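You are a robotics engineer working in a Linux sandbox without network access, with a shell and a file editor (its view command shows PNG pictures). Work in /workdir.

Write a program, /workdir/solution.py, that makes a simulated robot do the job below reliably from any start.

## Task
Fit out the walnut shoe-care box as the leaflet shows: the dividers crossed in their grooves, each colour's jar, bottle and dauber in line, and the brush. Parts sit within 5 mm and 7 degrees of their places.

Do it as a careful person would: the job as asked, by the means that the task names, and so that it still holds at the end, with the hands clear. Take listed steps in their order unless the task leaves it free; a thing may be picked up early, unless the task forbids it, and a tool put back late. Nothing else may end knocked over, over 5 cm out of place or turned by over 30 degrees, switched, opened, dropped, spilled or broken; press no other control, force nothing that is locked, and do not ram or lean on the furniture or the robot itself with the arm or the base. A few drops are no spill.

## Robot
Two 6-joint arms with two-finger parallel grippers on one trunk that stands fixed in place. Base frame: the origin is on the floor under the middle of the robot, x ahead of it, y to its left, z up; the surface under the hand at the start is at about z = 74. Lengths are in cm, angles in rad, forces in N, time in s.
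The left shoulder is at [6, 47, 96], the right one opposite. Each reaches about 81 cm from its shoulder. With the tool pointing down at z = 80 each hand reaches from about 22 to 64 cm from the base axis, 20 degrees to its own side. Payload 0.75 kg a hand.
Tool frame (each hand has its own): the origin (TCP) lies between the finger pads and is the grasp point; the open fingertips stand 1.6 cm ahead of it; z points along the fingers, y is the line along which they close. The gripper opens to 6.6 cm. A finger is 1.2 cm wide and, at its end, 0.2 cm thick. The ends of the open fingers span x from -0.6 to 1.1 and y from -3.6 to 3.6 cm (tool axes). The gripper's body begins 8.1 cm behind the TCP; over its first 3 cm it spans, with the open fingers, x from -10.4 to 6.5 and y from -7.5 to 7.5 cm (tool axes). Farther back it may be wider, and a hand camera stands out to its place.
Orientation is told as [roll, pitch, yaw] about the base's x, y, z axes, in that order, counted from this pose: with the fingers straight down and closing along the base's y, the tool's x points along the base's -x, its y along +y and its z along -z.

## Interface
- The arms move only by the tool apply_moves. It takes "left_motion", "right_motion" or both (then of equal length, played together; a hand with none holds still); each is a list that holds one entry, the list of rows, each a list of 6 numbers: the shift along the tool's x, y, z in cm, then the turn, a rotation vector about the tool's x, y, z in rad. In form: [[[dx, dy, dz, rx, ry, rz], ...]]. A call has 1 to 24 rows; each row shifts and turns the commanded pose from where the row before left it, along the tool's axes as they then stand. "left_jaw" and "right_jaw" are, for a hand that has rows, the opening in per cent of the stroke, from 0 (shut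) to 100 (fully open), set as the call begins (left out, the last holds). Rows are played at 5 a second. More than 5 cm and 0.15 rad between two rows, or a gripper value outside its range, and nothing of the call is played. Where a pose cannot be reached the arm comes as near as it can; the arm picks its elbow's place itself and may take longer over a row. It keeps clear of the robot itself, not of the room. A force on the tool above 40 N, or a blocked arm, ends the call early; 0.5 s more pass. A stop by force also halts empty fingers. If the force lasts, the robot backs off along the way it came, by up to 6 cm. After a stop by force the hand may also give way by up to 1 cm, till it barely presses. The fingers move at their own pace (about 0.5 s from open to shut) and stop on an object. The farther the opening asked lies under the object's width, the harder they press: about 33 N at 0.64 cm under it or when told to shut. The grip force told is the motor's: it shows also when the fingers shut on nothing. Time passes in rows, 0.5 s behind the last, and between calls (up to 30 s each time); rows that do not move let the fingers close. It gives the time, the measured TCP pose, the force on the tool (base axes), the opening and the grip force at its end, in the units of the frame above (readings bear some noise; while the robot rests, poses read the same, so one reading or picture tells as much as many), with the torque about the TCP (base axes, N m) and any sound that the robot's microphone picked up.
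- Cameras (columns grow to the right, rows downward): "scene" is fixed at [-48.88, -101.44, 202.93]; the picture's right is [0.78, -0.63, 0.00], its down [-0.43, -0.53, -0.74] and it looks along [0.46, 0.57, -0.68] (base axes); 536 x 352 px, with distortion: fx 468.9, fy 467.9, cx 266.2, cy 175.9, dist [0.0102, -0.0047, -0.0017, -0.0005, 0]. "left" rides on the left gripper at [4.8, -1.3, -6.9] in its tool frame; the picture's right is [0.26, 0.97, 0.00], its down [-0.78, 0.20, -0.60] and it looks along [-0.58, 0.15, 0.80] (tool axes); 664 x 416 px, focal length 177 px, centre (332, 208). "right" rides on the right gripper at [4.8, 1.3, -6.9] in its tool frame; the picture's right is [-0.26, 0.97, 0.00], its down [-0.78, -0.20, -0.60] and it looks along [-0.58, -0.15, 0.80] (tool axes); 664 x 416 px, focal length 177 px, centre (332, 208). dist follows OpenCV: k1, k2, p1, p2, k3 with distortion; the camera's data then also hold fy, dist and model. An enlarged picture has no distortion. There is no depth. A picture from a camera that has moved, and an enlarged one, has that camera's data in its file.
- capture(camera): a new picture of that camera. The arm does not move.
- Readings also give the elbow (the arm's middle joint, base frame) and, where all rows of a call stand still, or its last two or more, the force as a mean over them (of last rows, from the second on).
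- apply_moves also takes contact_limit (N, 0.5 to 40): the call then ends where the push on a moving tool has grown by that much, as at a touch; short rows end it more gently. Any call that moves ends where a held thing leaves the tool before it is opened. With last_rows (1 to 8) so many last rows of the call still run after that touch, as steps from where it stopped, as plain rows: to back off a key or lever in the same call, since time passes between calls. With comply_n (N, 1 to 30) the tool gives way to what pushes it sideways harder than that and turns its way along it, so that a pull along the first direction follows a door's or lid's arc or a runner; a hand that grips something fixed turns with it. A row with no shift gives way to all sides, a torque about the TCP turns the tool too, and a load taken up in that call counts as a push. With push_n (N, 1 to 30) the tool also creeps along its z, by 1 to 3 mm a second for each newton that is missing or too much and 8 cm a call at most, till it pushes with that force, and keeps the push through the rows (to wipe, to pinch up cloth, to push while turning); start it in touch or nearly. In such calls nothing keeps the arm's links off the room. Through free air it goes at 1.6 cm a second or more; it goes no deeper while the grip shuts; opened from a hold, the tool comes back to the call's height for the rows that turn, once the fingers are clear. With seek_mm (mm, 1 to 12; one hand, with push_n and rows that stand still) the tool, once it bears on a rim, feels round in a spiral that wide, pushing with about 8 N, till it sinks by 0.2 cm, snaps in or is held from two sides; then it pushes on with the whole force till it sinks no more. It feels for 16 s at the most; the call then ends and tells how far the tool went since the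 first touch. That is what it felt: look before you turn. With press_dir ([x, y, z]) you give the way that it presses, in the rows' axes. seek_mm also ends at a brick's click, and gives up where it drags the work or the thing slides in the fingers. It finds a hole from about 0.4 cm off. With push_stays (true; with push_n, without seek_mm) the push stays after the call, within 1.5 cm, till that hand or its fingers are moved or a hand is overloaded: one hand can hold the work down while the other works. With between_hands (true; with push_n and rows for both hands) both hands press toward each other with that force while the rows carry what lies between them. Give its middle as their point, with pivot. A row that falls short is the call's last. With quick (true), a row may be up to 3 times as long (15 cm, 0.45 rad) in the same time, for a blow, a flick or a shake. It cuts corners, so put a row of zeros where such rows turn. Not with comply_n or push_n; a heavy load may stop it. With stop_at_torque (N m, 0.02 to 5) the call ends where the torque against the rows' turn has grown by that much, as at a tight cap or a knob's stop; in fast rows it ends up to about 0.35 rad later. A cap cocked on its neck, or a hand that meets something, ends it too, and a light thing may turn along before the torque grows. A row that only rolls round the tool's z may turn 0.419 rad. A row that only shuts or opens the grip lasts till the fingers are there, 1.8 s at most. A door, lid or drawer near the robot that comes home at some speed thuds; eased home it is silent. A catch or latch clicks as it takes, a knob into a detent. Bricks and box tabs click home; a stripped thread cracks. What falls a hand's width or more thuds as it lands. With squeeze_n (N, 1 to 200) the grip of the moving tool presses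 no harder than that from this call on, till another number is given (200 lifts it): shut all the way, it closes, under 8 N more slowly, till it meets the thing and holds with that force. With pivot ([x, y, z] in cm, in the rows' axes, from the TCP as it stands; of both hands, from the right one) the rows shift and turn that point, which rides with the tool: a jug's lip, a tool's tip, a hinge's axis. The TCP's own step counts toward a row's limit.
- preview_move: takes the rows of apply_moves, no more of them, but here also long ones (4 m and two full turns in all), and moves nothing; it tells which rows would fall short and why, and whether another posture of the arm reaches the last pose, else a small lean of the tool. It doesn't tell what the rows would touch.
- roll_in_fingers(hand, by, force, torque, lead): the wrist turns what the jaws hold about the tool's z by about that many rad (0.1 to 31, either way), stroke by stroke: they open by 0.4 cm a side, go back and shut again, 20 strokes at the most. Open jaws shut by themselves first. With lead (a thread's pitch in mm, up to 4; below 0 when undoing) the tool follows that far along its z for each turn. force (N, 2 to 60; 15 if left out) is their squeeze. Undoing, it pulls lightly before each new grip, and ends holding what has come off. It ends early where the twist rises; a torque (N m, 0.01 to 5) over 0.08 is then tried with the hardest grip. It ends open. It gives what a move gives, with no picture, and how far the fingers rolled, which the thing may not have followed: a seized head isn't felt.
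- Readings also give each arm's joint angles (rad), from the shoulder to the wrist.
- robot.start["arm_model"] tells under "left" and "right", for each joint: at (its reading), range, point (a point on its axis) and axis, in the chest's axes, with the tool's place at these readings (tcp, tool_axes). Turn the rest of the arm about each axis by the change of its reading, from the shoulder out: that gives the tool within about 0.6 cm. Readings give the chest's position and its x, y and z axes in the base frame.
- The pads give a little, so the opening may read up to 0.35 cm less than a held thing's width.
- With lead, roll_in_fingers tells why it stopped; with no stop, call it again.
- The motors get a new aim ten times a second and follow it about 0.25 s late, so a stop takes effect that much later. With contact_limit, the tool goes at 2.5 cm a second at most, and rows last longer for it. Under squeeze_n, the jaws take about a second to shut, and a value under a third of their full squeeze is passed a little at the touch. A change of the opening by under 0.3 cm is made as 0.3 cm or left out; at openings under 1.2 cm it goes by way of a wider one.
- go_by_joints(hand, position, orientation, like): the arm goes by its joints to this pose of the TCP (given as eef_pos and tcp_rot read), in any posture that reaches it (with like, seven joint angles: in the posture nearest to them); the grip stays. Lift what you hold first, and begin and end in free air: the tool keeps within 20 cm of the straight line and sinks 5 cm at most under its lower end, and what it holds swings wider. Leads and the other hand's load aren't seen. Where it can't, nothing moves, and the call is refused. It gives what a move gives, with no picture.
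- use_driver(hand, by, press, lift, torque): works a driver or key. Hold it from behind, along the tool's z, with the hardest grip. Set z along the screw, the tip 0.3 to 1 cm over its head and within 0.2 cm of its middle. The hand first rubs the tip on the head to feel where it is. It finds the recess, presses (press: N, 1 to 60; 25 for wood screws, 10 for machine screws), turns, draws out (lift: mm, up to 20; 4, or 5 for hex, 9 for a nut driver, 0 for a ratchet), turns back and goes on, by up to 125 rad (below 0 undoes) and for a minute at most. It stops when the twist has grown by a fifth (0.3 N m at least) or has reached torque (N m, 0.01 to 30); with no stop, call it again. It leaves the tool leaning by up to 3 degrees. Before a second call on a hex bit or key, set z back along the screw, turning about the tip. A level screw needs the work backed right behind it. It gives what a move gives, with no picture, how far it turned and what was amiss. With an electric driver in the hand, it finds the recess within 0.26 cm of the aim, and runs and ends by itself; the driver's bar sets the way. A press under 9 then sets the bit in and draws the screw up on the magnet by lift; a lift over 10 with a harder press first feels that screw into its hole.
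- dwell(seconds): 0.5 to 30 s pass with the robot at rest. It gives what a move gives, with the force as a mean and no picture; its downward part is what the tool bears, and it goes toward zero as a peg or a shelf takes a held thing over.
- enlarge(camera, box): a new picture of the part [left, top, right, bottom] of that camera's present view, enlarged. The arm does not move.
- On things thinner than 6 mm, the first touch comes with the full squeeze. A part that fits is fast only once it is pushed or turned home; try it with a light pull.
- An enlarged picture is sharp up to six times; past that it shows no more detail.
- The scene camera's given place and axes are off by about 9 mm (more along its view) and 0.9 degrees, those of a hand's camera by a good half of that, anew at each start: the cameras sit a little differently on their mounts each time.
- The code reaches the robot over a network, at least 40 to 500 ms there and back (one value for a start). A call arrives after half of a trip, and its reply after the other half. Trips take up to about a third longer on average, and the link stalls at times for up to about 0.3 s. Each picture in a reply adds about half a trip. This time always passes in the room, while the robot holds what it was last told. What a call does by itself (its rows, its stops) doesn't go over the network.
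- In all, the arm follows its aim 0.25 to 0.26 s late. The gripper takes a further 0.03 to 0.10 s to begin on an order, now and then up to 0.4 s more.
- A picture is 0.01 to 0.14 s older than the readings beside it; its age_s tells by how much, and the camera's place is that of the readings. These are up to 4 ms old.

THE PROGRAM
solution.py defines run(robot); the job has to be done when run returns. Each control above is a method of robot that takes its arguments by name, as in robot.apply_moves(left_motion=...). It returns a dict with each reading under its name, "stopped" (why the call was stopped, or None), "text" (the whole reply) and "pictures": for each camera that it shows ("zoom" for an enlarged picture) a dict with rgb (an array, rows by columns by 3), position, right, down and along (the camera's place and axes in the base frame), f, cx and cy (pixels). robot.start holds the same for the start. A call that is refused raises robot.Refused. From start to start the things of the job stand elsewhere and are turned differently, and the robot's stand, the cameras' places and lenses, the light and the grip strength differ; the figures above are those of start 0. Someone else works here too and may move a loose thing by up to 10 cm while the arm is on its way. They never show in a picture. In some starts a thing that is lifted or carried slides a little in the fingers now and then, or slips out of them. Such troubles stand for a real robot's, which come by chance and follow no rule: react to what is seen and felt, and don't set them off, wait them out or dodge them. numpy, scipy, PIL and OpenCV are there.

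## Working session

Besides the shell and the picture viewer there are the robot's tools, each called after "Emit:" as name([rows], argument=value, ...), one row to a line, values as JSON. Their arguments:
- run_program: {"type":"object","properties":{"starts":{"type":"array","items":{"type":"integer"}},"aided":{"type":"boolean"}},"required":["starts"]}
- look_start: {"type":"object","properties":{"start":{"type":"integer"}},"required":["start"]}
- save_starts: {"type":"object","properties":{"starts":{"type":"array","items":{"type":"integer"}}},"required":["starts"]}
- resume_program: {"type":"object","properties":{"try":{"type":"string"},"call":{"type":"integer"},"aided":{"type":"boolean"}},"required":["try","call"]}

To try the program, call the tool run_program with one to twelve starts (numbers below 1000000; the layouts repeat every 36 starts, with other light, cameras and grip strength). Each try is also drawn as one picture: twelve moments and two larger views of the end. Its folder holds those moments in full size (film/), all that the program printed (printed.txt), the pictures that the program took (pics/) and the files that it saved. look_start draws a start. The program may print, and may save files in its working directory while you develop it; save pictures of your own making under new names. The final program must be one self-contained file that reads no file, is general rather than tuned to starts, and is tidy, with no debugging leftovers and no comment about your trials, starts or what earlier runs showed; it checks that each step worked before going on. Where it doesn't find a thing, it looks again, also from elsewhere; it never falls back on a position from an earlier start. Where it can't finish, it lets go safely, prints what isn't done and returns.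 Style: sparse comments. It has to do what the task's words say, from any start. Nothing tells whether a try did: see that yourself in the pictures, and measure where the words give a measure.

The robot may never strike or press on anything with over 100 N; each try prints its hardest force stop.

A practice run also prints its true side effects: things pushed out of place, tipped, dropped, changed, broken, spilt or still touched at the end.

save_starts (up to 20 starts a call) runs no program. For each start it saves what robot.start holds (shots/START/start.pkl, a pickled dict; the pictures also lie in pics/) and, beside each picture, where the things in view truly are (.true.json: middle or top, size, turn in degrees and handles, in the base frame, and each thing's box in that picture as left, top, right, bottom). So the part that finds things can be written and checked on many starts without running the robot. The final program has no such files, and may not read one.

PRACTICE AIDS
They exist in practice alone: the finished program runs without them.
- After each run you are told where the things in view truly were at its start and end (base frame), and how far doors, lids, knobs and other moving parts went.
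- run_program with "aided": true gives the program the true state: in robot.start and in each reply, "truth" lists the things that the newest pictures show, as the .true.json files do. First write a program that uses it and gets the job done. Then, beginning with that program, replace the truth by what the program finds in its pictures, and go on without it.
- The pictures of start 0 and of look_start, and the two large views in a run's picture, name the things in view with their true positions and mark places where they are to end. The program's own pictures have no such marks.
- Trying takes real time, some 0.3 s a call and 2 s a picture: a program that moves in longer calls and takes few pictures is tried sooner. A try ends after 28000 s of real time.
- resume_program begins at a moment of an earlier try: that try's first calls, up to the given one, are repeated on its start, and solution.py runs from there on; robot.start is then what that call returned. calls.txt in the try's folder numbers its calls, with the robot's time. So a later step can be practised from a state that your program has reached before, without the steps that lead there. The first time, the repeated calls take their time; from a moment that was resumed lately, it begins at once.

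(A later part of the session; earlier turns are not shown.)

Emit:
run_program(starts=[3242,3243,3246,3247,3248,3251], aided=true)

```text
start 3242: the program ran to its end; ended at 928 s after 458 calls; force stops 0; side effects: none; picture: runs/077_start3242/film.png
truly, at the start (base frame, cm): walnut shoe-care box middle [43.7, -3.3, 76.2], turned -90.0 degrees; long divider middle [27.1, -9.9, 76.5], turned -77.0 degrees; short divider middle [29.0, -26.2, 76.5], turned 11.0 degrees; short divider middle [29.8, -30.3, 76.5], turned 11.0 degrees; short divider middle [30.6, -34.4, 76.5], turned 11.0 degrees; black polish jar middle [56.1, 5.8, 76.6], turned 167.0 degrees; black tint bottle middle [27.1, 26.4, 78.2], turned -138.0 degrees; black dauber middle [54.2, -31.9, 79.8], turned -77.0 degrees; brown polish jar middle [27.6, 16.0, 76.6], turned -70.0 degrees; brown tint bottle middle [53.7, 27.0, 78.2], turned -90.0 degrees; brown dauber middle [46.1, -33.9, 79.8], turned -77.0 degrees; red polish jar middle [55.8, 19.1, 76.6], turned -69.0 degrees; red tint bottle middle [28.3, 37.6, 78.2], turned -85.0 degrees; red dauber middle [42.0, -34.8, 79.8], turned -77.0 degrees; blue polish jar middle [37.5, 18.1, 76.6], turned -69.0 degrees; blue tint bottle middle [45.0, 26.9, 78.2], turned 148.0 degrees
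truly, at the end (base frame, cm): walnut shoe-care box middle [43.6, -3.4, 76.2], turned -90.0 degrees; long divider middle [42.5, -0.6, 76.7], turned -90.0 degrees; short divider middle [42.5, -6.4, 76.7], turned 0.0 degrees; short divider middle [42.4, -0.6, 76.7], turned -179.0 degrees; short divider middle [42.4, 5.2, 76.7], turned -179.0 degrees; black polish jar middle [39.6, 7.8, 77.6], turned 92.0 degrees; black tint bottle middle [45.4, 8.1, 79.2], turned -77.0 degrees; black dauber middle [49.7, 8.2, 80.2], turned -136.0 degrees; brown polish jar middle [39.6, 2.1, 77.6], turned -24.0 degrees; brown tint bottle middle [45.4, 2.2, 79.2], turned -105.0 degrees; brown dauber middle [49.8, 2.4, 80.2], turned -136.0 degrees; red polish jar middle [39.6, -3.5, 77.6], turned -98.0 degrees; red tint bottle middle [45.3, -3.5, 79.2], turned 6.0 degrees; red dauber middle [49.8, -3.4, 80.2], turned -1.0 degrees; blue polish jar middle [39.7, -9.4, 77.6], turned 37.0 degrees; blue tint bottle middle [45.5, -9.4, 79.2], turned -121.0 degrees

start 3243: the program ran to its end; ended at 1767 s after 765 calls; force stops 1, the hardest at 40 N; side effects: feet washer5 tipped; feet washer5 was pushed out of place; picture: runs/077_start3243/film.png
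truly, at the start (base frame, cm): walnut shoe-care box middle [51.3, -3.5, 76.2], turned -94.0 degrees; long divider middle [34.4, -1.5, 76.5], turned -74.0 degrees; short divider middle [35.2, -27.1, 76.5], turned -2.0 degrees; short divider middle [35.0, -31.3, 76.5], turned -2.0 degrees; short divider middle [34.8, -35.5, 76.5], turned -2.0 degrees; black polish jar middle [63.9, 27.3, 76.6], turned -67.0 degrees; black tint bottle middle [39.3, 30.8, 78.2], turned 70.0 degrees; black dauber middle [58.1, -32.1, 79.8], turned -87.0 degrees; brown polish jar middle [31.1, 39.5, 76.6], turned 3.0 degrees; brown tint bottle middle [56.0, 25.0, 78.2], turned -87.0 degrees; brown dauber middle [49.7, -32.5, 79.8], turned -87.0 degrees; red polish jar middle [55.8, 17.8, 76.6], turned -90.0 degrees; red tint bottle middle [32.3, 19.4, 78.2], turned -157.0 degrees; red dauber middle [45.5, -32.7, 79.8], turned -87.0 degrees; blue polish jar middle [45.1, 18.1, 76.6], turned -40.0 degrees; blue tint bottle middle [46.9, 26.1, 78.2], turned -84.0 degrees
truly, at the end (base frame, cm): walnut shoe-care box middle [51.2, -3.5, 76.2], turned -93.0 degrees; long divider middle [50.3, -0.7, 76.7], turned -93.0 degrees; short divider middle [50.0, -6.5, 76.7], turned -3.0 degrees; short divider middle [50.3, -0.6, 76.7], turned -3.0 degrees; short divider middle [50.6, 5.2, 76.7], turned 177.0 degrees; black polish jar middle [47.9, 8.1, 77.6], turned -100.0 degrees; black tint bottle middle [53.8, 7.9, 79.2], turned 127.0 degrees; black dauber middle [58.1, 7.6, 80.2], turned 0.0 degrees; brown polish jar middle [47.7, 2.3, 77.6], turned 89.0 degrees; brown tint bottle middle [53.5, 2.0, 79.2], turned -75.0 degrees; brown dauber middle [57.8, 1.9, 80.2], turned 45.0 degrees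; red polish jar middle [47.5, -3.7, 77.6], turned -153.0 degrees; red tint bottle middle [53.1, -4.0, 79.2], turned -25.0 degrees; red dauber middle [57.4, -3.9, 80.2], turned 179.0 degrees; blue polish jar middle [47.1, -9.4, 77.6], turned -148.0 degrees; blue tint bottle middle [52.7, -9.3, 79.2], turned 2.0 degrees

start 3246: the program ran to its end; ended at 1240 s after 586 calls; force stops 0; side effects: none; picture: runs/077_start3246/film.png
truly, at the start (base frame, cm): walnut shoe-care box middle [52.4, 1.2, 76.2], turned -89.0 degrees; long divider middle [36.6, -0.2, 76.5], turned -105.0 degrees; short divider middle [39.0, -18.4, 76.5], turned -5.0 degrees; short divider middle [38.7, -22.6, 76.5], turned -5.0 degrees; short divider middle [38.3, -26.8, 76.5], turned -5.0 degrees; black polish jar middle [55.9, 23.3, 76.6], turned -120.0 degrees; black tint bottle middle [45.4, 34.1, 78.2], turned -127.0 degrees; black dauber middle [63.0, -28.8, 79.8], turned -100.0 degrees; brown polish jar middle [35.2, 25.6, 76.6], turned -97.0 degrees; brown tint bottle middle [67.1, 11.8, 78.2], turned -172.0 degrees; brown dauber middle [54.8, -27.3, 79.8], turned -100.0 degrees; red polish jar middle [65.1, 34.8, 76.6], turned 49.0 degrees; red tint bottle middle [64.0, 22.9, 78.2], turned -175.0 degrees; red dauber middle [50.6, -26.6, 79.8], turned -100.0 degrees; blue polish jar middle [47.3, 23.3, 76.6], turned -53.0 degrees; blue tint bottle middle [67.6, -7.9, 78.2], turned -101.0 degrees
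truly, at the end (base frame, cm): walnut shoe-care box middle [52.2, 1.3, 76.2], turned -89.0 degrees; long divider middle [51.1, 4.0, 76.7], turned -89.0 degrees; short divider middle [51.2, -1.8, 76.7], turned -178.0 degrees; short divider middle [51.1, 4.1, 76.7], turned 1.0 degrees; short divider middle [50.9, 9.9, 76.7], turned -179.0 degrees; black polish jar middle [48.0, 12.5, 77.6], turned -134.0 degrees; black tint bottle middle [53.9, 12.8, 79.2], turned -110.0 degrees; black dauber middle [58.2, 12.8, 80.2], turned 172.0 degrees; brown polish jar middle [48.3, 6.8, 77.6], turned -20.0 degrees; brown tint bottle middle [54.0, 6.8, 79.2], turned 160.0 degrees; brown dauber middle [58.4, 7.0, 80.2], turned -53.0 degrees; red polish jar middle [48.4, 1.1, 77.6], turned 36.0 degrees; red tint bottle middle [54.3, 0.9, 79.2], turned -173.0 degrees; red dauber middle [58.5, 1.3, 80.2], turned 6.0 degrees; blue polish jar middle [48.4, -4.8, 77.6], turned 24.0 degrees; blue tint bottle middle [54.3, -4.6, 79.2], turned -55.0 degrees

start 3247: the program ran to its end; ended at 965 s after 516 calls; force stops 0; side effects: none; picture: runs/077_start3247/film.png
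truly, at the start (base frame, cm): walnut shoe-care box middle [49.5, -2.4, 76.2], turned -87.0 degrees; long divider middle [33.4, -6.3, 76.5], turned -102.0 degrees; short divider middle [38.9, -23.7, 76.5], turned -21.0 degrees; short divider middle [37.4, -27.7, 76.5], turned -21.0 degrees; short divider middle [35.9, -31.6, 76.5], turned -21.0 degrees; black polish jar middle [52.4, 20.3, 76.6], turned -84.0 degrees; black tint bottle middle [41.1, 30.1, 78.2], turned 111.0 degrees; black dauber middle [61.1, -35.0, 79.8], turned -88.0 degrees; brown polish jar middle [30.8, 13.5, 76.6], turned -79.0 degrees; brown tint bottle middle [51.5, 30.2, 78.2], turned 159.0 degrees; brown dauber middle [52.7, -35.3, 79.8], turned -88.0 degrees; red polish jar middle [62.9, -5.3, 76.6], turned 168.0 degrees; red tint bottle middle [62.6, 20.5, 78.2], turned 61.0 degrees; red dauber middle [48.5, -35.5, 79.8], turned -88.0 degrees; blue polish jar middle [44.8, 18.3, 76.6], turned -48.0 degrees; blue tint bottle middle [32.1, 25.1, 78.2], turned 96.0 degrees
truly, at the end (base frame, cm): walnut shoe-care box middle [51.2, -7.1, 76.2], turned -88.0 degrees; long divider middle [50.0, -4.4, 76.7], turned -88.0 degrees; short divider middle [50.2, -10.2, 76.7], turned 2.0 degrees; short divider middle [50.0, -4.3, 76.7], turned 2.0 degrees; short divider middle [49.9, 1.5, 76.7], turned 2.0 degrees; black polish jar middle [47.0, 4.2, 77.6], turned -98.0 degrees; black tint bottle middle [52.6, 4.4, 79.2], turned 37.0 degrees; black dauber middle [57.0, 4.6, 80.2], turned -146.0 degrees; brown polish jar middle [47.2, -1.6, 77.6], turned -138.0 degrees; brown tint bottle middle [52.9, -1.4, 79.2], turned 40.0 degrees; brown dauber middle [57.2, -1.3, 80.2], turned -131.0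 degrees; red polish jar middle [47.4, -7.4, 77.6], turned -119.0 degrees; red tint bottle middle [53.1, -7.0, 79.2], turned 3.0 degrees; blue polish jar middle [47.3, -13.1, 77.6], turned -167.0 degrees; blue tint bottle middle [53.2, -12.8, 79.2], turned 37.0 degrees; blue dauber middle [57.5, -12.9, 80.2], turned -102.0 degrees

start 3248: the program ran to its end; ended at 1048 s after 551 calls; force stops 0; side effects: none; picture: runs/077_start3248/film.png
truly, at the start (base frame, cm): walnut shoe-care box middle [48.4, 1.7, 76.2], turned -108.0 degrees; long divider middle [30.1, -2.1, 76.5], turned -73.0 degrees; short divider middle [32.9, -19.2, 76.5], turned 3.0 degrees; short divider middle [33.1, -23.4, 76.5], turned 3.0 degrees; short divider middle [33.3, -27.6, 76.5], turned 3.0 degrees; black polish jar middle [45.5, 26.2, 76.6], turned 83.0 degrees; black tint bottle middle [37.6, 32.5, 78.2], turned 92.0 degrees; black dauber middle [58.3, -26.5, 79.8], turned -80.0 degrees; brown polish jar middle [25.2, 18.4, 76.6], turned -113.0 degrees; brown tint bottle middle [67.9, 29.0, 78.2], turned -145.0 degrees; brown dauber middle [50.0, -27.9, 79.8], turned -80.0 degrees; red polish jar middle [56.9, 23.1, 76.6], turned -7.0 degrees; red tint bottle middle [37.7, 24.5, 78.2], turned -75.0 degrees; red dauber middle [45.8, -28.6, 79.8], turned -80.0 degrees; blue polish jar middle [26.2, 38.8, 76.6], turned 63.0 degrees; blue tint bottle middle [46.1, 35.5, 78.2], turned -168.0 degrees
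truly, at the end (base frame, cm): walnut shoe-care box middle [48.3, 1.7, 76.2], turned -109.0 degrees; long divider middle [48.1, 4.7, 76.7], turned -109.0 degrees; short divider middle [46.2, -0.8, 76.7], turned 161.0 degrees; short divider middle [49.9, 10.1, 76.7], turned 161.0 degrees; short divider middle [48.1, 4.6, 76.7], turned 161.0 degrees; black polish jar middle [48.2, 13.9, 77.6], turned 64.0 degrees; black tint bottle middle [53.6, 12.1, 79.2], turned 28.0 degrees; black dauber middle [57.8, 10.7, 80.2], turned -8.0 degrees; brown polish jar middle [46.2, 8.4, 77.6], turned -163.0 degrees; brown tint bottle middle [51.8, 6.5, 79.2], turned -149.0 degrees; brown dauber middle [56.0, 5.1, 80.2], turned 20.0 degrees; red polish jar middle [44.4, 3.0, 77.6], turned -26.0 degrees; red tint bottle middle [50.1, 0.8, 79.2], turned -139.0 degrees; red dauber middle [54.1, -0.4, 80.2], turned -174.0 degrees; blue polish jar middle [42.7, -2.6, 77.6], turned -121.0 degrees; blue tint bottle middle [48.2, -4.4, 79.2], turned 53.0 degrees

start 3251: the program ran to its end; ended at 1098 s after 578 calls; force stops 0; side effects: none; picture: runs/077_start3251/film.png
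truly, at the start (base frame, cm): walnut shoe-care box middle [47.1, 5.4, 76.2], turned -92.0 degrees; long divider middle [31.2, 3.3, 76.5], turned -98.0 degrees; short divider middle [35.6, -16.8, 76.5], turned 2.0 degrees; short divider middle [35.7, -21.0, 76.5], turned 2.0 degrees; short divider middle [35.8, -25.2, 76.5], turned 2.0 degrees; black polish jar middle [59.4, 32.0, 76.6], turned -62.0 degrees; black tint bottle middle [35.1, 35.9, 78.2], turned 72.0 degrees; black dauber middle [59.6, -23.4, 79.8], turned -94.0 degrees; brown polish jar middle [32.5, 47.0, 76.6], turned -132.0 degrees; brown tint bottle middle [59.6, 42.6, 78.2], turned 159.0 degrees; brown dauber middle [51.2, -22.8, 79.8], turned -94.0 degrees; red polish jar middle [62.6, 1.1, 76.6], turned -69.0 degrees; red tint bottle middle [31.5, 27.0, 78.2], turned -136.0 degrees; red dauber middle [47.0, -22.5, 79.8], turned -94.0 degrees; blue polish jar middle [49.9, 27.8, 76.6], turned -75.0 degrees; blue tint bottle middle [48.4, 38.2, 78.2], turned 134.0 degrees
truly, at the end (base frame, cm): walnut shoe-care box middle [46.9, 5.2, 76.2], turned -92.0 degrees; long divider middle [46.0, 8.0, 76.7], turned -92.0 degrees; short divider middle [45.7, 2.3, 76.7], turned 178.0 degrees; short divider middle [46.0, 8.0, 76.7], turned 178.0 degrees; short divider middle [46.2, 13.8, 76.7], turned 178.0 degrees; black polish jar middle [43.5, 16.8, 77.6], turned -79.0 degrees; black tint bottle middle [49.1, 16.7, 79.2], turned 54.0 degrees; black dauber middle [53.5, 16.4, 80.2], turned 8.0 degrees; brown polish jar middle [43.2, 11.0, 77.6], turned -179.0 degrees; brown tint bottle middle [49.0, 10.9, 79.2], turned 126.0 degrees; brown dauber middle [53.4, 10.6, 80.2], turned -37.0 degrees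; red polish jar middle [43.0, 5.3, 77.6], turned -162.0 degrees; red tint bottle middle [48.8, 5.1, 79.2], turned 147.0 degrees; red dauber middle [53.2, 4.8, 80.2], turned 39.0 degrees; blue polish jar middle [42.9, -0.5, 77.6], turned -137.0 degrees; blue tint bottle middle [48.7, -0.8, 79.2], turned 41.0 degrees
```

```bash
cd /workdir && grep -n -E "Recover|MISHAP|STOP|ABANDON|UNSEATED|drag|Not in|fitted" runs/077_*/log.txt | cut -c1-220; echo; sed -n 1,140p runs/077_start3243/log.txt | grep -v "box fit" | cut -c1-150
```

```text
runs/077_start3242/log.txt:394:The box is fitted out.
runs/077_start3243/log.txt:329:Recovering: the black dauber isn't where it was.
runs/077_start3243/log.txt:330:MISHAP the black dauber isn't where it was opening 6.58 [25.  11.7 89.8]
runs/077_start3243/log.txt:426:   STOP 552 stopped in row 8 (left hand): the force on the tool passed its limit at 40 N (the readings are from after the stop); the commanded pose is now the measured one
runs/077_start3243/log.txt:427:Recovering: stopped in row 8 (left hand): the force on the tool passed its limit at 40 N (the readings are from after the stop).
runs/077_start3243/log.txt:428:MISHAP stopped in row 8 (left hand): the force on the tool passed its limit at 40 N (the readings are from after the stop); the commanded pose is now the measured one opening 3.78 [47.1 42.
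runs/077_start3243/log.txt:478:Recovering: the fingers missed the black dauber.
runs/077_start3243/log.txt:479:MISHAP the fingers missed the black dauber opening 0.0 [52.4 43.  79.3]
runs/077_start3243/log.txt:593:The box is fitted out.
runs/077_start3246/log.txt:59:   STOP 58 stopped in row 8 (left hand): the held thing left the tool; the commanded pose is now the measured one
runs/077_start3246/log.txt:60:Recovering: stopped in row 8 (left hand): the held thing left the tool.
runs/077_start3246/log.txt:61:MISHAP stopped in row 8 (left hand): the held thing left the tool; the commanded pose is now the measured one opening 0.0 [37.4  2.8 83. ]
runs/077_start3246/log.txt:202:Recovering: the fingers missed the brown jar.
runs/077_start3246/log.txt:203:MISHAP the fingers missed the brown jar opening 0.0 [35.2 25.7 79.6]
runs/077_start3246/log.txt:207:Recovering: the brown jar isn't where it was.
runs/077_start3246/log.txt:208:MISHAP the brown jar isn't where it was opening 6.6 [35.2 25.6 83.9]
runs/077_start3246/log.txt:275:   STOP 332 stopped in row 3 (left hand): the held thing left the tool; the commanded pose is now the measured one
runs/077_start3246/log.txt:276:Recovering: stopped in row 3 (left hand): the held thing left the tool.
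runs/077_start3246/log.txt:277:MISHAP stopped in row 3 (left hand): the held thing left the tool; the commanded pose is now the measured one opening 0.0 [66.5 12.3 89.9]
runs/077_start3246/log.txt:493:The box is fitted out.
runs/077_start3247/log.txt:56:Recovering: the box isn't where it was.
runs/077_start3247/log.txt:57:MISHAP the box isn't where it was opening 6.59 [34.2 -3.3 83.2]
runs/077_start3247/log.txt:175:   STOP 197 stopped in row 5 (right hand): the held thing left the tool; the commanded pose is now the measured one
runs/077_start3247/log.txt:176:Recovering: stopped in row 5 (right hand): the held thing left the tool.
runs/077_start3247/log.txt:177:MISHAP stopped in row 5 (right hand): the held thing left the tool; the commanded pose is now the measured one opening 0.0 [62.6 -5.4 84.2]
runs/077_start3247/log.txt:433:The box is fitted out.
runs/077_start3248/log.txt:451:The box is fitted out.
runs/077_start3251/log.txt:425:Recovering: the box isn't where it was.
runs/077_start3251/log.txt:426:MISHAP the box isn't where it was opening 3.93 [43.3 -6.7 85.3]
runs/077_start3251/log.txt:457:The box is fitted out.

   [call 3 picture 1]
   [call 5 picture 2]
   [call 7 picture 3]
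   [call 9 picture 4]
   [call 11 picture 5]
   [call 13 picture 6]
   [call 16 picture 7]
   [call 18 picture 8]
   [call 20 picture 9]
   [call 22 picture 10]
   [call 24 picture 11]
   [call 26 picture 12]
   [call 28 picture 13]
   [call 30 picture 14]
   [call 33 picture 15]
   [call 36 picture 16]
   [call 40 picture 17]
   [call 42 picture 18]
   [call 45 picture 19]
   [call 48 picture 20]
   find long divider 1 1.68 0 [34.59 -1.52 76.49  0.    0.    1.  ]
   find short divider 1 1.64 0 [ 35.35 -27.12  76.6    0.     0.     1.  ]
   find short divider 1 1.66 0 [ 35.21 -31.38  76.52   0.     0.     1.  ]
   find short divider 1 1.61 0 [ 35.   -35.51  76.64   0.     0.     1.  ]
   find black bottle 1 1.94 0 [39.44 30.8  78.18  0.    0.    1.  ]
   find brown bottle 1 1.8 0 [56.13 24.98 78.11  0.    0.    1.  ]
   find red bottle 1 1.71 0 [32.49 19.37 78.13  0.    0.    1.  ]
   find blue bottle 1 1.83 0 [47.09 26.07 78.16  0.    0.    1.  ]
   find black jar 1 1.82 0 [64.02 27.37 76.46  0.    0.    1.  ]
   find brown jar 1 1.75 0 [31.31 39.51 76.51  0.    0.    1.  ]
   find red jar 1 1.7 0 [55.91 17.82 76.55  0.    0.    1.  ]
   find blue jar 1 1.66 0 [45.24 18.08 76.55  0.    0.    1.  ]
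   find black dauber 1 1.33 0 [24.57 11.64 79.83  0.    0.    1.  ]
   find brown dauber 1 1.39 0 [ 49.88 -32.49  79.73   0.     0.     1.  ]
   find red dauber 1 1.21 0 [ 45.68 -32.74  79.77   0.     0.     1.  ]
   find blue dauber 1 1.47 0 [ 54.08 -32.27  79.69   0.     0.     1.  ]
   find brush 1 1.9 0 [ 56.47 -24.1   76.43   0.     0.     1.  ]
  pick long divider right lean 24 cost 1.1  
   [call 52 picture 21]
  confirm long divider right score 0.58 off [-0.05 -0.02  0.04  0.    0.   -0.  ]
   down [-0.009  0.07  -0.097  0.002 -0.001 -0.002]
   opening 0.48 [-0.058  0.048 -0.067 -0.     0.004 -0.   ]
   [call 59 picture 22]
   lifted [0.39, 0.38] 88 [ 0.094 -0.056  0.035  0.008  0.004 -0.01 ]
   [call 63 picture 23]
   held [0.59, 0.58] 88 [ 0.153  0.012  0.024 -0.003  0.013 -0.012]
   hover [-0.02   0.036  0.23  -0.004  0.002  0.001]
   work 3.7 2.8 left 3.04 [ 0.033 -0.045 -3.039 -0.005  0.001  0.001]
   work 2.8 2.3 left 2.46 [-0.085  0.024 -2.459 -0.004  0.001  0.007]
   work 2.3 -0.3 left 0.07 [-0.059  0.063 -0.075 -0.001 -0.001  0.002]
   [call 73 picture 24]
  placed long divider [-0.03 -0.05  0.1  -0.01  0.   -0.  ]
   [call 75 picture 25]
   [call 77 picture 26]
  inspect long divider 0.66 [0.094 0.001]
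  pick short divider right lean 8 cost 0.9  
   [call 79 picture 27]
  confirm short divider right score 0.55 off [ 0.02 -0.03 -0.05  0.    0.   -0.01]
   down [ 0.022 -0.074 -0.058 -0.006 -0.002  0.002]
   opening 0.48 [ 0.022 -0.044 -0.018 -0.004 -0.003  0.002]
   [call 86 picture 28]
   lifted [0.41, 0.41] 51 [-0.065 -0.013 -0.036  0.004 -0.013 -0.003]
   [call 90 picture 29]
   held [0.7, 0.7] 52 [-0.008  0.025 -0.038 -0.008  0.007 -0.006]
   hover [-0.019  0.001  0.065  0.001  0.001 -0.002]
   work 3.7 2.8 left 2.51 [ 0.001  0.089 -2.512  0.005 -0.002 -0.003]
   work 2.8 2.3 left 2.12 [ 0.012  0.038 -2.121  0.004 -0.002  0.002]
   work 2.3 -0.3 left 0.06 [ 0.093  0.072 -0.057  0.005  0.002 -0.002]
   [call 98 picture 30]
  placed short divider [-0.11  0.02  0.14  0.    0.01  0.  ]
  pick short divider right lean 32 cost 2.9  
   [call 100 picture 31]
  confirm short divider right score 0.49 off [-0.    0.04 -0.01  0.    0.    0.  ]
   down [ 0.037 -0.07  -0.078 -0.009 -0.003  0.003]
   opening 0.48 [ 0.077 -0.088 -0.038 -0.008 -0.007 -0.003]
   [call 107 picture 32]
   lifted [0.41, 0.41] 50 [-0.106  0.01  -0.026 -0.003 -0.006 -0.002]
   [call 111 picture 33]
   held [0.74, 0.75] 51 [-0.072  0.018 -0.015 -0.004 -0.    -0.005]
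   hover [-0.058 -0.014  0.158  0.    -0.    -0.   ]
   work 3.7 2.8 left 2.67 [ 0.003  0.023 -2.669  0.006 -0.     0.003]
   work 2.8 2.3 left 2.18 [ 0.123  0.019 -2.177  0.006  0.002 -0.   ]
   work 2.3 -0.3 left 0.04 [-0.032 -0.088 -0.041 -0.001  0.005 -0.002]
   [call 121 picture 34]
  placed short divider [-0.1   0.05  0.15  0.    0.01 -0.  ]
  pick short divider right lean 0 cost 5.1 relay 
   [call 123 picture 35]
  confirm short divider right score 0.5 off [ 0.09  0.01 -0.09  0.    0.    0.01]
   down [-0.024  0.017 -0.02   0.    -0.001  0.   ]
   opening 0.48 [-0.014  0.017  0.     0.    -0.001  0.   ]
   [call 130 picture 36]
   lifted [0.42, 0.42] 52 [-0.056 -0.011 -0.025  0.001 -0.008 -0.002]
   [call 134 picture 37]
   held [0.33, 0.33] 52 [-0.084 -0.004 -0.044 -0.001 -0.014 -0.002]
   down [-0.007 -0.042 -0.019 -0.003 -0.001 -0.004]
   [call 141 picture 38]
  placed short divider [-0.11  0.13 -0.09 -0.    0.    0.01]
  pick short divider left lean 16 cost 0.6  
   [call 144 picture 39]
  confirm short divider left score 0.59 off [ 0.05 -0.13  0.    0.    0.    0.01]
   down [-0.147  0.043 -0.079 -0.001  0.014  0.001]
   opening 0.48 [-0.117  0.043 -0.079 -0.001  0.014  0.003]
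   [call 155 picture 40]
   lifted [0.56, 0.57] 54 [ 0.013  0.074  0.052 -0.017  0.01  -0.002]
   [call 159 picture 41]
   held [0.76, 0.77] 54 [ 0.043  0.03   0.032 -0.009  0.013  0.001]
   hover [-0.001  0.035 -0.071  0.002  0.002 -0.001]
   work 3.7 2.8 left 2.9 [ 0.021 -0.066 -2.9   -0.002  0.002 -0.   ]
   work 2.8 2.3 left 2.21 [-0.009 -0.066 -2.211  0.004 -0.001 -0.002]
   work 2.3 -0.3 left -0.06 [-0.024 -0.056  0.061 -0.001  0.002 -0.003]
```

View /workdir/runs/077_start3243/film.png

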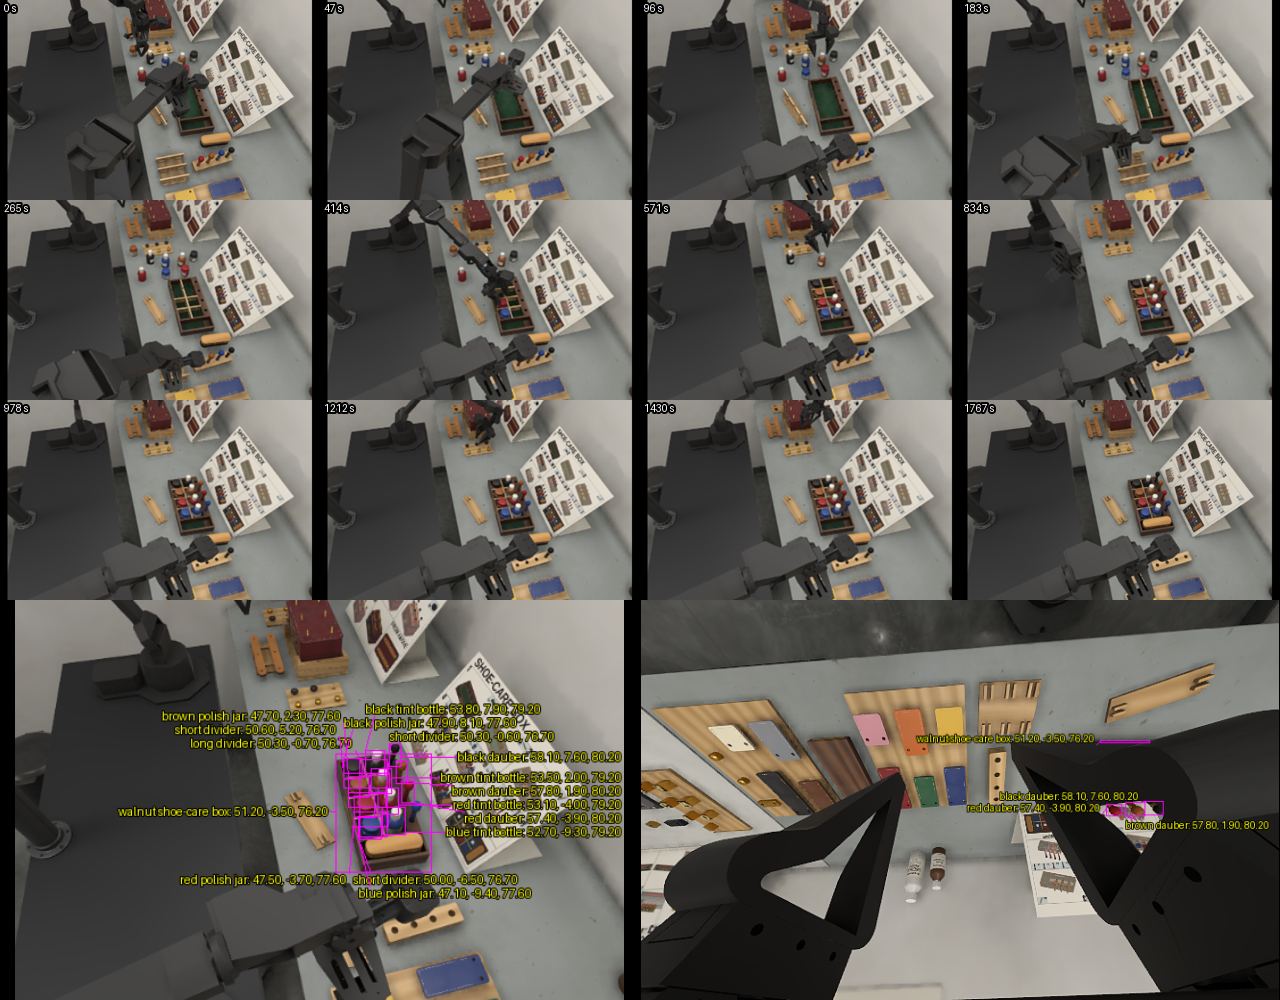

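```bash
cd /workdir && sed -n 322,520p runs/077_start3243/log.txt | grep -v "box fit\|\[call" | cut -c1-150
```

```text
   work 2.3 -0.3 left -0.22 [-0.139 -0.172  0.223 -0.003  0.007  0.001]
  placed red dauber [ 0.03  0.02 -0.15 -0.01  0.   -0.  ]
  pick black dauber left lean 32 cost 0.8  
  confirm black dauber left score 0.09 off [ 0.07  0.25 -0.02  0.    0.    0.  ]
Recovering: the black dauber isn't where it was.
MISHAP the black dauber isn't where it was opening 6.58 [25.  11.7 89.8]
   find black dauber 13 0.67 0 [24.36 -0.53 74.56 -1.   -0.    0.02]
   find black dauber 13 0.72 0 [24.32 11.56 73.9  -1.    0.03  0.01]
   find black dauber 13 0.89 0 [43.61 -0.99 75.39 -1.   -0.02 -0.  ]
   find black dauber 13 0.89 0 [43.73 -1.41 75.35 -1.   -0.06  0.  ]
   find black dauber 13 -0.13 0 [24.97 -1.09 82.46 -1.   -0.03  0.03]
   find black dauber 13 0.82 0 [44.19 42.65 75.67 -1.    0.   -0.03]
  pick blue dauber right lean 24 cost 0.5  
  confirm blue dauber right score 0.5 off [0.   0.01 0.   0.   0.   0.  ]
   down [ 0.04   0.018  0.009  0.002 -0.001 -0.001]
   opening 2.02 [ 0.11   0.05   0.049  0.004 -0.007 -0.001]
   lifted [0.44, 0.48] 84 [-0.176 -0.142  0.176  0.012 -0.014 -0.003]
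   held [0.66, 0.66] 83 [-0.139 -0.11   0.13   0.011 -0.015 -0.003]
   hover [-0.02  -0.042  0.062  0.004 -0.    -0.001]
   work 3.7 2.8 left 3.2 [ 0.04  -0.047 -3.196 -0.002 -0.002  0.001]
   work 2.8 2.3 left 2.08 [ 0.098  0.202 -2.085  0.008 -0.009 -0.002]
   work 2.3 -0.3 left -0.12 [-0.04   0.07   0.12   0.001 -0.004  0.   ]
  placed blue dauber [-0.01  0.04 -0.15 -0.    0.   -0.  ]
   find black dauber 13 0.77 0 [46.67 43.07 78.78 -0.09  0.11  0.99]
   find black dauber 13 -0.03 0 [45.3  42.57 78.83 -0.36  0.02  0.93]
   find black dauber 13 0.89 0 [41.97 42.58 75.64 -1.   -0.   -0.02]
   find black dauber 13 0.89 0 [41.96 42.57 75.64 -1.   -0.   -0.02]
   find black dauber 13 0.89 0 [41.96 42.57 75.64 -1.   -0.   -0.02]
   find black dauber 13 0.9 0 [41.96 42.57 75.63 -1.   -0.   -0.02]
   find black dauber 13 0.87 0 [47.97 43.41 75.47 -1.   -0.    0.01]
   find black dauber 13 0.92 0 [41.94 42.55 75.46 -1.   -0.    0.01]
   find black dauber 13 0.93 0 [41.91 42.59 75.58 -1.   -0.   -0.  ]
   find black dauber 13 0.93 0 [41.91 42.59 75.58 -1.   -0.   -0.  ]
   find black dauber 13 0.92 0 [41.91 42.59 75.57 -1.   -0.   -0.  ]
  pick black dauber left lean -52 cost 3.7  
  confirm black dauber left score 0.23 off [ 0.23 -0.19 -0.01  0.   -0.01  0.03]
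   STOP 552 stopped in row 8 (left hand): the force on the tool passed its limit at 40 N (the readings are from after the stop); the commanded pose is
Recovering: stopped in row 8 (left hand): the force on the tool passed its limit at 40 N (the readings are from after the stop).
MISHAP stopped in row 8 (left hand): the force on the tool passed its limit at 40 N (the readings are from after the stop); the commanded pose is now 
   find black dauber 13 0.9 0 [48.   43.39 75.47 -1.   -0.    0.01]
   find black dauber 13 0.9 0 [47.99 43.38 75.63 -1.    0.   -0.03]
   find black dauber 13 0.86 0 [47.98 43.36 75.6  -1.    0.   -0.02]
   find black dauber 13 0.85 0 [47.98 43.36 75.6  -1.    0.   -0.02]
   find black dauber 13 0.84 0 [47.98 43.36 75.59 -1.    0.   -0.02]
   find black dauber 13 0.89 0 [47.98 43.36 75.6  -1.    0.   -0.02]
   find black dauber 13 0.89 0 [44.17 42.65 78.52 -0.38  0.03  0.92]
   find black dauber 13 0.86 0 [47.97 42.6  75.52 -1.    0.    0.01]
   find black dauber 13 0.86 0 [47.97 42.6  75.52 -1.    0.    0.01]
   find black dauber 13 0.85 0 [47.97 42.6  75.52 -1.    0.    0.01]
   find black dauber 13 0.85 0 [47.97 42.6  75.52 -1.    0.    0.01]
  pick black dauber left lean -60 cost 3.2  
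  confirm black dauber left score 0.24 off [ 0.13 -0.12  0.04  0.   -0.02  0.02]
   down [-0.082  0.099 -2.577 -0.039 -0.01  -0.004]
   opening 0.0 [-0.061  0.049 -2.626 -0.043 -0.012 -0.001]
Recovering: the fingers missed the black dauber.
MISHAP the fingers missed the black dauber opening 0.0 [52.4 43.  79.3]
  pick black dauber left lean -60 cost 4.6  
  confirm black dauber left score 0.23 off [-0.22  0.01  0.    0.   -0.01 -0.02]
   down [ 0.002  0.022 -0.071 -0.004 -0.001  0.003]
   opening 2.26 [-0.008  0.032 -0.051 -0.002 -0.002  0.001]
   lifted [0.1, 0.16] 91 [-0.974  0.013 -4.212 -0.    -0.369 -0.001]
   held [0.18, 0.18] 88 [-0.147 -0.114 -0.101  0.007 -0.009  0.007]
   watched [0.04, 0.1] 63 [-0.368  0.    -1.028 -0.    -0.091  0.   ]
   hover [ 0.    -0.004  0.312 -0.002 -0.001  0.001]
   work 3.7 2.8 left 2.62 [ 0.032 -0.126 -2.624 -0.006 -0.008 -0.002]
   work 2.8 2.3 left 2.17 [ 0.104  0.023 -2.171 -0.004 -0.002  0.001]
   work 2.3 -0.3 left -0.55 [ 0.16  -0.134  0.541 -0.003 -0.009  0.002]
  placed black dauber [-0.01  0.21 -0.02 -0.01  0.03  0.  ]
   find black dauber 13 0.29 0 [44.07  5.06 87.39 -0.7   0.01  0.71]
   find black dauber 13 0.72 0 [66.79 -1.92 77.05 -0.92 -0.01  0.38]
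   find black dauber 13 -0.07 0 [55.18  3.95 75.22 -0.98  0.    0.22]
   find black dauber 13 0.58 0 [40.15  6.25 83.   -0.99 -0.02  0.11]
   find black dauber 13 -0.05 0 [53.01  6.05 80.56 -0.8  -0.02  0.6 ]
```

```bash
cd /workdir && sed -n 1,200p src/f_bench.py; sed -n 249,362p src/f_bench.py
```

```text
# ---------------------------------------------------------------- the bench as the pictures show it

SURVEY = [((33, 8, 100), -10, 10), ((52, 8, 99), -25, 22), ((44, 14, 100), -65, 15),
          ((54, 36, 99), -45, 5), ((44, 30, 99), 15, 12), ((30, 30, 101), 0, 0)]
SEARCHES, DRAGS = 5, 4
STOCK = [LONG] + [SHORT] * 3 + BOTTLES + JARS + DAUBERS + [BRUSH]


class Part:
    """A part's pose is kept in the box's frame while it is in the box, and is None while it is held or lost."""

    def __init__(self, kind):
        self.kind, self.T, self.boxed, self.seat = kind, None, False, None
        self.home, self.last = None, np.array([45.0, 0.0, TABLE])
        self.searches, self.drags = SEARCHES, DRAGS  # how many are left
        self.vain = []  # where it was reached for in vain
        self.ousted = []  # the racks in whose place it lies

    def doubt(self, T, fading):
        away = np.linalg.norm(np.array([self.last] + self.vain) - carry(T, self.kind.middle), axis=1)
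        far = 0 if self.home is None else 0.015 * max(away[0] - 30, 0)
        return fading * min(away[0], 25) + far + 0.08 * (away[1:] < 3.5).sum()


class Bench:
    def __init__(self, robot):
        self.arms = [Arm(robot, hand) for hand in HANDS]
        self.calibration = Calibration(self.arms)
        self.parts, self.racks = [Part(kind) for kind in STOCK], []
        self.ground = self.busy = None
        self.first = []  # the survey's pictures
        self.just_found = False

    @property
    def box(self):
        return self.calibration.box

    def where(self, part):
        return self.box @ part.T if part.boxed else part.T

    def put(self, part, T):
        local = inv(self.box) @ T
        part.boxed = bool((np.abs(carry(local, part.kind.middle)[:2]) < (7.6, 15.05)).all())
        part.T, part.last = local if part.boxed else T, carry(T, part.kind.middle)
        part.home = part.last if part.home is None else part.home

    def things(self, without=None):
        """Shapes and poses of all that is known to stand on the table."""
        parts = [(p.kind.shape, self.where(p)) for p in self.parts if p.T is not None and p is not without]
        return parts + self.racks + ([(BOX, self.box)] if self.calibration.place.any() else [])

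    def rack_under(self, part):
        """The rack on which a lying divider rests. If it lies aslant, any rack close by will do."""
        place = self.where(part)
        X, margin = carry(place, part.kind.balls[:, :3]) * (1, 1, 0) + (TABLE + 0.4) * UP, 1.5 * (abs(place[2, 2]) > 0.12)
        return next((shape for shape, T in self.racks if shape.distance(carry(inv(T), X)).min() < margin), None)

    def review_racks(self, part):
        """A rack counts as pushed away for as long as a divider seems to lie in its place."""
        X, racks = carry(self.where(part), part.kind.balls[:, :3]), self.racks + part.ousted
        self.racks, part.ousted = [], []
        for shape, T in racks:
            gone = part.kind.flat and (shape.distance(carry(inv(T), X)) < -0.1).mean() > 0.25
            (part.ousted if gone else self.racks).append((shape, T))

    def tow(self, rack, shift):
        self.racks = [(shape, shifted(T, shift * (1, 1, 0)) if shape is rack else T) for shape, T in self.racks]

    def room(self, poses, balls, without=None, more=()):
        """For each pose, the balls' least distance from known things, and their depth in what may be a thing."""
        X = carry(poses, balls[:, :3]).reshape(-1, 3)
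        radii = np.tile(balls[:, 3], len(X) // len(balls))
        free = X[:, 2] - TABLE
        for shape, T in self.things(without) + list(more):
            local = carry(inv(T), X)
            near = np.flatnonzero((np.abs(local - shape.centre) < shape.extent + 3 + radii[:, None]).all(1))
            free[near] = np.minimum(free[near], shape.distance(local[near]))
        depth = (self.ground.height(X) if self.ground else 12) + TABLE + radii - X[:, 2]
        return (free - radii).reshape(-1, len(balls)).min(1), np.maximum(depth.reshape(-1, len(balls)).max(1), 0)

    def other(self, arm):
        return self.arms[arm is self.arms[0]]

    def company(self, arm):
        """The other hand and its load, as things."""
        other = self.other(arm)
        return [(GRIPPER, other.tool), (other.held[0].kind.shape, other.load)] if other.held else []

    def travel(self, arm, goal):
        """Takes the arm to the goal's angles, as low over everything as is safe."""
        balls, start = arm.balls, arm.now
        line = arm.true_pose(np.linspace(start, goal, 2 + int(np.abs(goal - start).max() / 0.04)))
        heights, routes = line[:, 2, 3].copy(), []
        apart = np.linalg.norm(line[:, None, :2, 3] - line[[0, -1], :2, 3], axis=2)
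        excused = np.maximum(self.room(line[[0, -1]], balls)[1] - 0.4 * apart, 0).max(1)
        for rise in np.arange(0, 22, 1.5):
            line[:, 2, 3] = np.maximum(heights, min(heights[0], heights[-1]) + rise)
            path = arm.angles(line)[0]
            free, depth = self.room(arm.true_pose(path), balls, more=self.company(arm))
            lack = np.maximum(np.minimum(0.6 + 0.5 * apart.min(1), 3.0 if arm.held else 1.8) - free, 0).max()
            routes.append((30 * lack + 2 * np.maximum(depth - excused, 0).max() + rise, rise, path, line[:, 2, 3] - heights))
            if routes[-1][0] == rise:
                break
        _, _, path, raised = min(routes, key=lambda route: route[:2])
        if raised[0] > 1:
            arm.glide(arm.true_pose(path[0]), 3.0)
        if raised[-1] > 1:
            arm.follow(path[1:])
            arm.glide(arm.true_pose(goal), 3.0)
        else:
            arm.follow(np.vstack([path[1:], goal]))

    def park(self, arm):
        goal = arm.angles(tool_pose((30, 42 * arm.side, 106), -0.2 * arm.side, 0.1))[0]
        if np.abs(arm.now - goal).max() > 0.15:
            self.travel(arm, goal)

    def call(self, arm):
        """Clears the table for this arm."""
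        self.busy = self.other(arm)
        self.park(self.busy)
        self.busy = arm

    def shoot(self, arm):
        return Shot(arm, *arm.capture())

    def vantage(self, arm, target, distance, tried=(), along=None):
        """Angles from which the camera sees the target well, unlike those tried or along a line, and what they cost."""
        radial = heading(target - arm.links.shoulder)
        choices = itertools.product(np.radians(np.arange(-90, 91, 18)), np.radians(np.arange(-10, 51, 12)), (-0.8, 0, 0.8), (0, 5))
        T = np.array([tool_pose(target, radial + a, lean, roll) @ pose((-2.5, 0, -distance - more)) for a, lean, roll, more in choices])
        c, cost = arm.angles(T)[0], arm.strain(T) + 0.1 * (np.linalg.norm(T[:, :3, 3] - target, axis=1) - distance)
        free, depth = self.room(T, gripper_balls(arm.side, OPEN), more=self.company(arm))
        cost += 10 * np.maximum(2.8 - free, 0) + 4 * depth
        eyes = (T @ arm.mount)[:, :3, 3]
        if along is not None:
            cost += 4 * np.maximum(0.6 - np.abs(unit(eyes - target) @ along), 0)
        for shape, where in self.things() + self.company(arm):
            back = inv(where)
            if shape.distance(carry(back, target)[None])[0] > 0.2:
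                cost += 1.5 * shape.hides(np.tile(carry(back, target), (len(T), 1)), carry(back, eyes))
        for other in tried:
            cost += 4 * np.exp(-((c - other) ** 2).sum(1) / 0.8)
        return c[cost.argmin()], cost.min()

    def view(self, target, distance, shots=(), arms=None):
        """A picture of the target from a new side, by the arm that takes it most easily."""
        offers = []
        for arm in arms or self.arms:
            goal, cost = self.vantage(arm, np.array(target), distance, [s.angles for s in shots if s.arm is arm])
            offers.append((cost + (arm is not self.busy) + 99 * bool(arm.held), arm, goal))
        _, arm, goal = min(offers, key=lambda offer: offer[0])
        self.call(arm)
        arm.jaw = arm.jaw if arm.held else OPEN
        self.travel(arm, goal)
        return self.shoot(arm)

    def watch(self, arm, target):
        """A picture by the free hand, which sees from the side how this one holds its part."""
        other = self.other(arm)
        self.travel(other, self.vantage(other, target, 13, along=arm.tool[:3, 1])[0])
        return self.shoot(other)

    def anchor(self, shot):
        """Ties a picture to the box, if it shows it."""
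        appears = self.check_box(shot)
        shot.camera = self.box @ inv(appears) @ shot.camera
        return shot

    def blockers(self, shot, without=None):
        held = shot.arm.held
        own = [(held[0].kind.shape, shot.tool @ inv(held[1]))] if held and held[0] is not without else []
        return self.things(without) + own + self.company(shot.arm)

    def box_share(self, shot):
        return shot.sees(carry(self.box, grid((-7, 0, 7), (-14, -7, 0, 7, 14), [RIM]))).mean()

    def see_box(self, shot):
        """Refines the calibration by a picture. Gives the box's pose as it appears there, and whether the picture speaks against it."""
        if not self.box_share(shot):
            return None, False
        blockers = [(shape, T) for shape, T in self.blockers(shot) if shape is not BOX]
        freedom = self.calibration.freedom(shot)
        found = fit([(shot, BOX, self.box)], freedom, blockers)
        print("   box fit", round(found.score, 2), round(found.weakest, 2), found.count, gap(self.box, found.motion @ self.box).round(3))  # dbg
        if found.weakest < 0.37 or found.count < 40:
            return None, found.count > 40 and found.weakest < (0.33 if found.count > 100 else 0.2)
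        appears = inv(shot.camera) @ found.motion @ self.box
        self.calibration.update(shot, freedom, found)
        return shot.camera @ appears, False

    def check_box(self, shot):
        """The box's pose as a picture shows it, or as it is known where the picture can't tell."""
        appears, denied = self.see_box(shot)
        if denied and not self.just_found:
            raise BoxMoved("the box isn't where it was")
        return self.box if appears is None else appears

    def sighting(self, part, T, chart, probes, shift, tilt):
        """Fits a part near T and rates it by colours and edges. What stood there in the first pictures is a fixture."""
        kind, likely = part.kind, chart.rate(probes, T)
        score, T = self.measure_either(part, T, chart.views, shift, tilt)
        if score < 0.25 or self.crowded(part, T):
            return 0, T
        sunk = max(TABLE - carry(T, kind.balls[:, :3])[:, 2].min(), 0)
        rating = max(likely, chart.rate(probes, T)) + 1.5 * score - sunk - tilt * kind.flat
        if self.first:
            middle, homes = carry(T, kind.middle), [other.home for other in self.parts if other.kind is kind]
            rating -= 0.03 * max(self.ground.height(middle[None])[0] - kind.size[2] - 1, 0)
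            if rating > 0.7 and all(home is not None and np.linalg.norm(middle - home) > 2 for home in homes):
                rating -= 1.5 * max(self.measure(part, T, self.first, 0.15, 0.02)[0] - 0.25, 0)
        return rating, T

    def find(self, part, chart, demand=0.0, fading=0.0):
        """Looks for a part all over a chart. With fading, a sighting counts for less the farther it is from the last."""
        kind, guesses = part.kind, []
        rests = kind.rests[:1] if part.home is None else kind.rests
        beyond = (np.abs(carry(inv(self.box), chart.floor)[..., :2]) - (7.6, 15.05)).max(-1)
        for rest in rests:
            allowed = beyond < kind.size.max() / 4 if rest.boxed else beyond > 0
            peaks = chart.peaks(rest.probes, rest.T, rest.yaws, 2 if rest.tilt else 14 if kind is SHORT else 5, allowed)
            guesses += [(likely - rest.tilt - part.doubt(T, fading), rest, T) for likely, T in peaks if likely > 0.3 and not self.crowded(part, T)]
        guesses = sorted(guesses, key=lambda guess: -guess[0])[:3 + len(rests) // 2]
        found = [self.sighting(part, T, chart, rest.probes, 0.4 + 2 * rest.tilt, rest.tilt) for _, rest, T in guesses]
        if not found:
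            return False
        rating, T = max(found, key=lambda sighting: sighting[0] - part.doubt(sighting[1], fading))
        if len(rests) > 1 and kind.round and rating < kind.sure + 0.3:
            head = kind.size[2] - 1.2
            for tilt, azimuth in grid((0.45, 0.9, 1.35), np.arange(10) * np.pi / 5):
                askew = pose(carry(T, head * UP), turn([0, 0, azimuth]) @ turn([0, tilt, 0])) @ pose(-head * UP)
                found.append(self.sighting(part, askew, chart, kind.bulk, 0.9, 0.2))
        rating, T = max(((rating - part.doubt(T, fading), T) for rating, T in found), key=lambda sighting: sighting[0])
        print("   find", kind.name, len(rests), round(rating, 2), 0, np.r_[carry(T, kind.middle), T[2, :3]].round(2))  # dbg
        if rating > kind.sure + demand:
            self.put(part, T)
            self.review_racks(part)
        elif not fading:
            part.last = carry(T, kind.middle)
        return part.T is not None

    def locate(self, part):
        """Looks for a part around where it was last, from more and more sides, then all over the table."""
        part.T, part.seat, shots = None, None, []
        demand = (0.2 if part.home is None else 0.45) - 0.06 * (SEARCHES - part.searches)
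        part.searches -= 1
        centre = np.r_[part.last[:2], TABLE + 3]
        for reach in (0, 0, 0, 0, 9, 9, 9):
            angle = 2.1 * len(shots)
            shots.append(self.anchor(self.view(centre + reach * np.array([math.cos(angle), math.sin(angle), 0]), 22, shots)))
            chart = Chart(shots, centre[:2] - 21 - reach, centre[:2] + 21 + reach)
            if len(shots) > 2 and self.find(part, chart, demand - 0.075 * len(shots), 0.01):
                return True
        part.vain += [part.last] if part.home is None else []
        return self.find(part, Chart(shots + self.look_round()))

    def roll_call(self, shot, but=None):
        """Notes as lost the loose parts that a picture should show plainly and doesn't; tells whether all are there."""
        complete = True
        for part in self.parts:
            if part.T is not None and part.seat is None and part is not but:
                T = self.where(part)
                near = np.linalg.norm(carry(T, part.kind.middle) - shot.eye) < 22
                if near and self.plain(part, T, shot) > 0.7 and self.measure(part, T, [shot], 0.3)[0] < 0.12:
                    print("   MISSING", part.kind.name, self.measure(part, T, [shot], 0.3)[0])  # dbg
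                    part.T, complete = None, False
        return complete

    def relocate_box(self):
        centre, shots = self.box[:3, 3] + 3 * UP, []
        for _ in range(3):
            shots.append(self.view(centre, 26, shots))
        self.just_found = self.find_box(shots) or self.find_box(self.look_round())
        return self.just_found

    def look_round(self):
        shots = []
        for arm in self.arms:
            if arm.held:
                continue
            self.call(arm)
            arm.jaw, takes = OPEN, []
            for (x, y, z), azimuth, lean in SURVEY:
                self.travel(arm, arm.angles(tool_pose((x, y * arm.side, z), math.radians(azimuth) * arm.side, math.radians(lean)))[0])
                takes.append(arm.capture())
            if self.ground is None:
                learn_camera(arm, takes)
            shots += [Shot(arm, *take) for take in takes]
        return shots

    def survey(self):
        shots = self.look_round()
        found = self.find_box(shots)
        for arm in self.arms[::-1]:
            near = []
            for offset in ((0, 0, 3), (0, 0, 3), (0, 0, 3), (10, 14 * arm.side, 3)):
                near.append(self.view(self.box[:3, 3] + offset, 20, near, [arm]))
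                if self.box_share(near[-1]) > 0.3:
                    found = self.see_box(near[-1])[0] is not None
            shots += near
        if not found and not self.relocate_box():
            return False
        for shot in shots:
            shot.refresh()
        chart = Chart(shots)
        self.ground = Ground(chart, self.box)
        for part in self.parts:
            self.find(part, chart)
        self.racks = [(p.kind.rack, shifted(p.T, (0, 0, TABLE - p.T[2, 3]))) for p in self.parts if p.T is not None and p.kind.rack]
        self.ground.explain(self.things())
        self.first = shots
        return True
```

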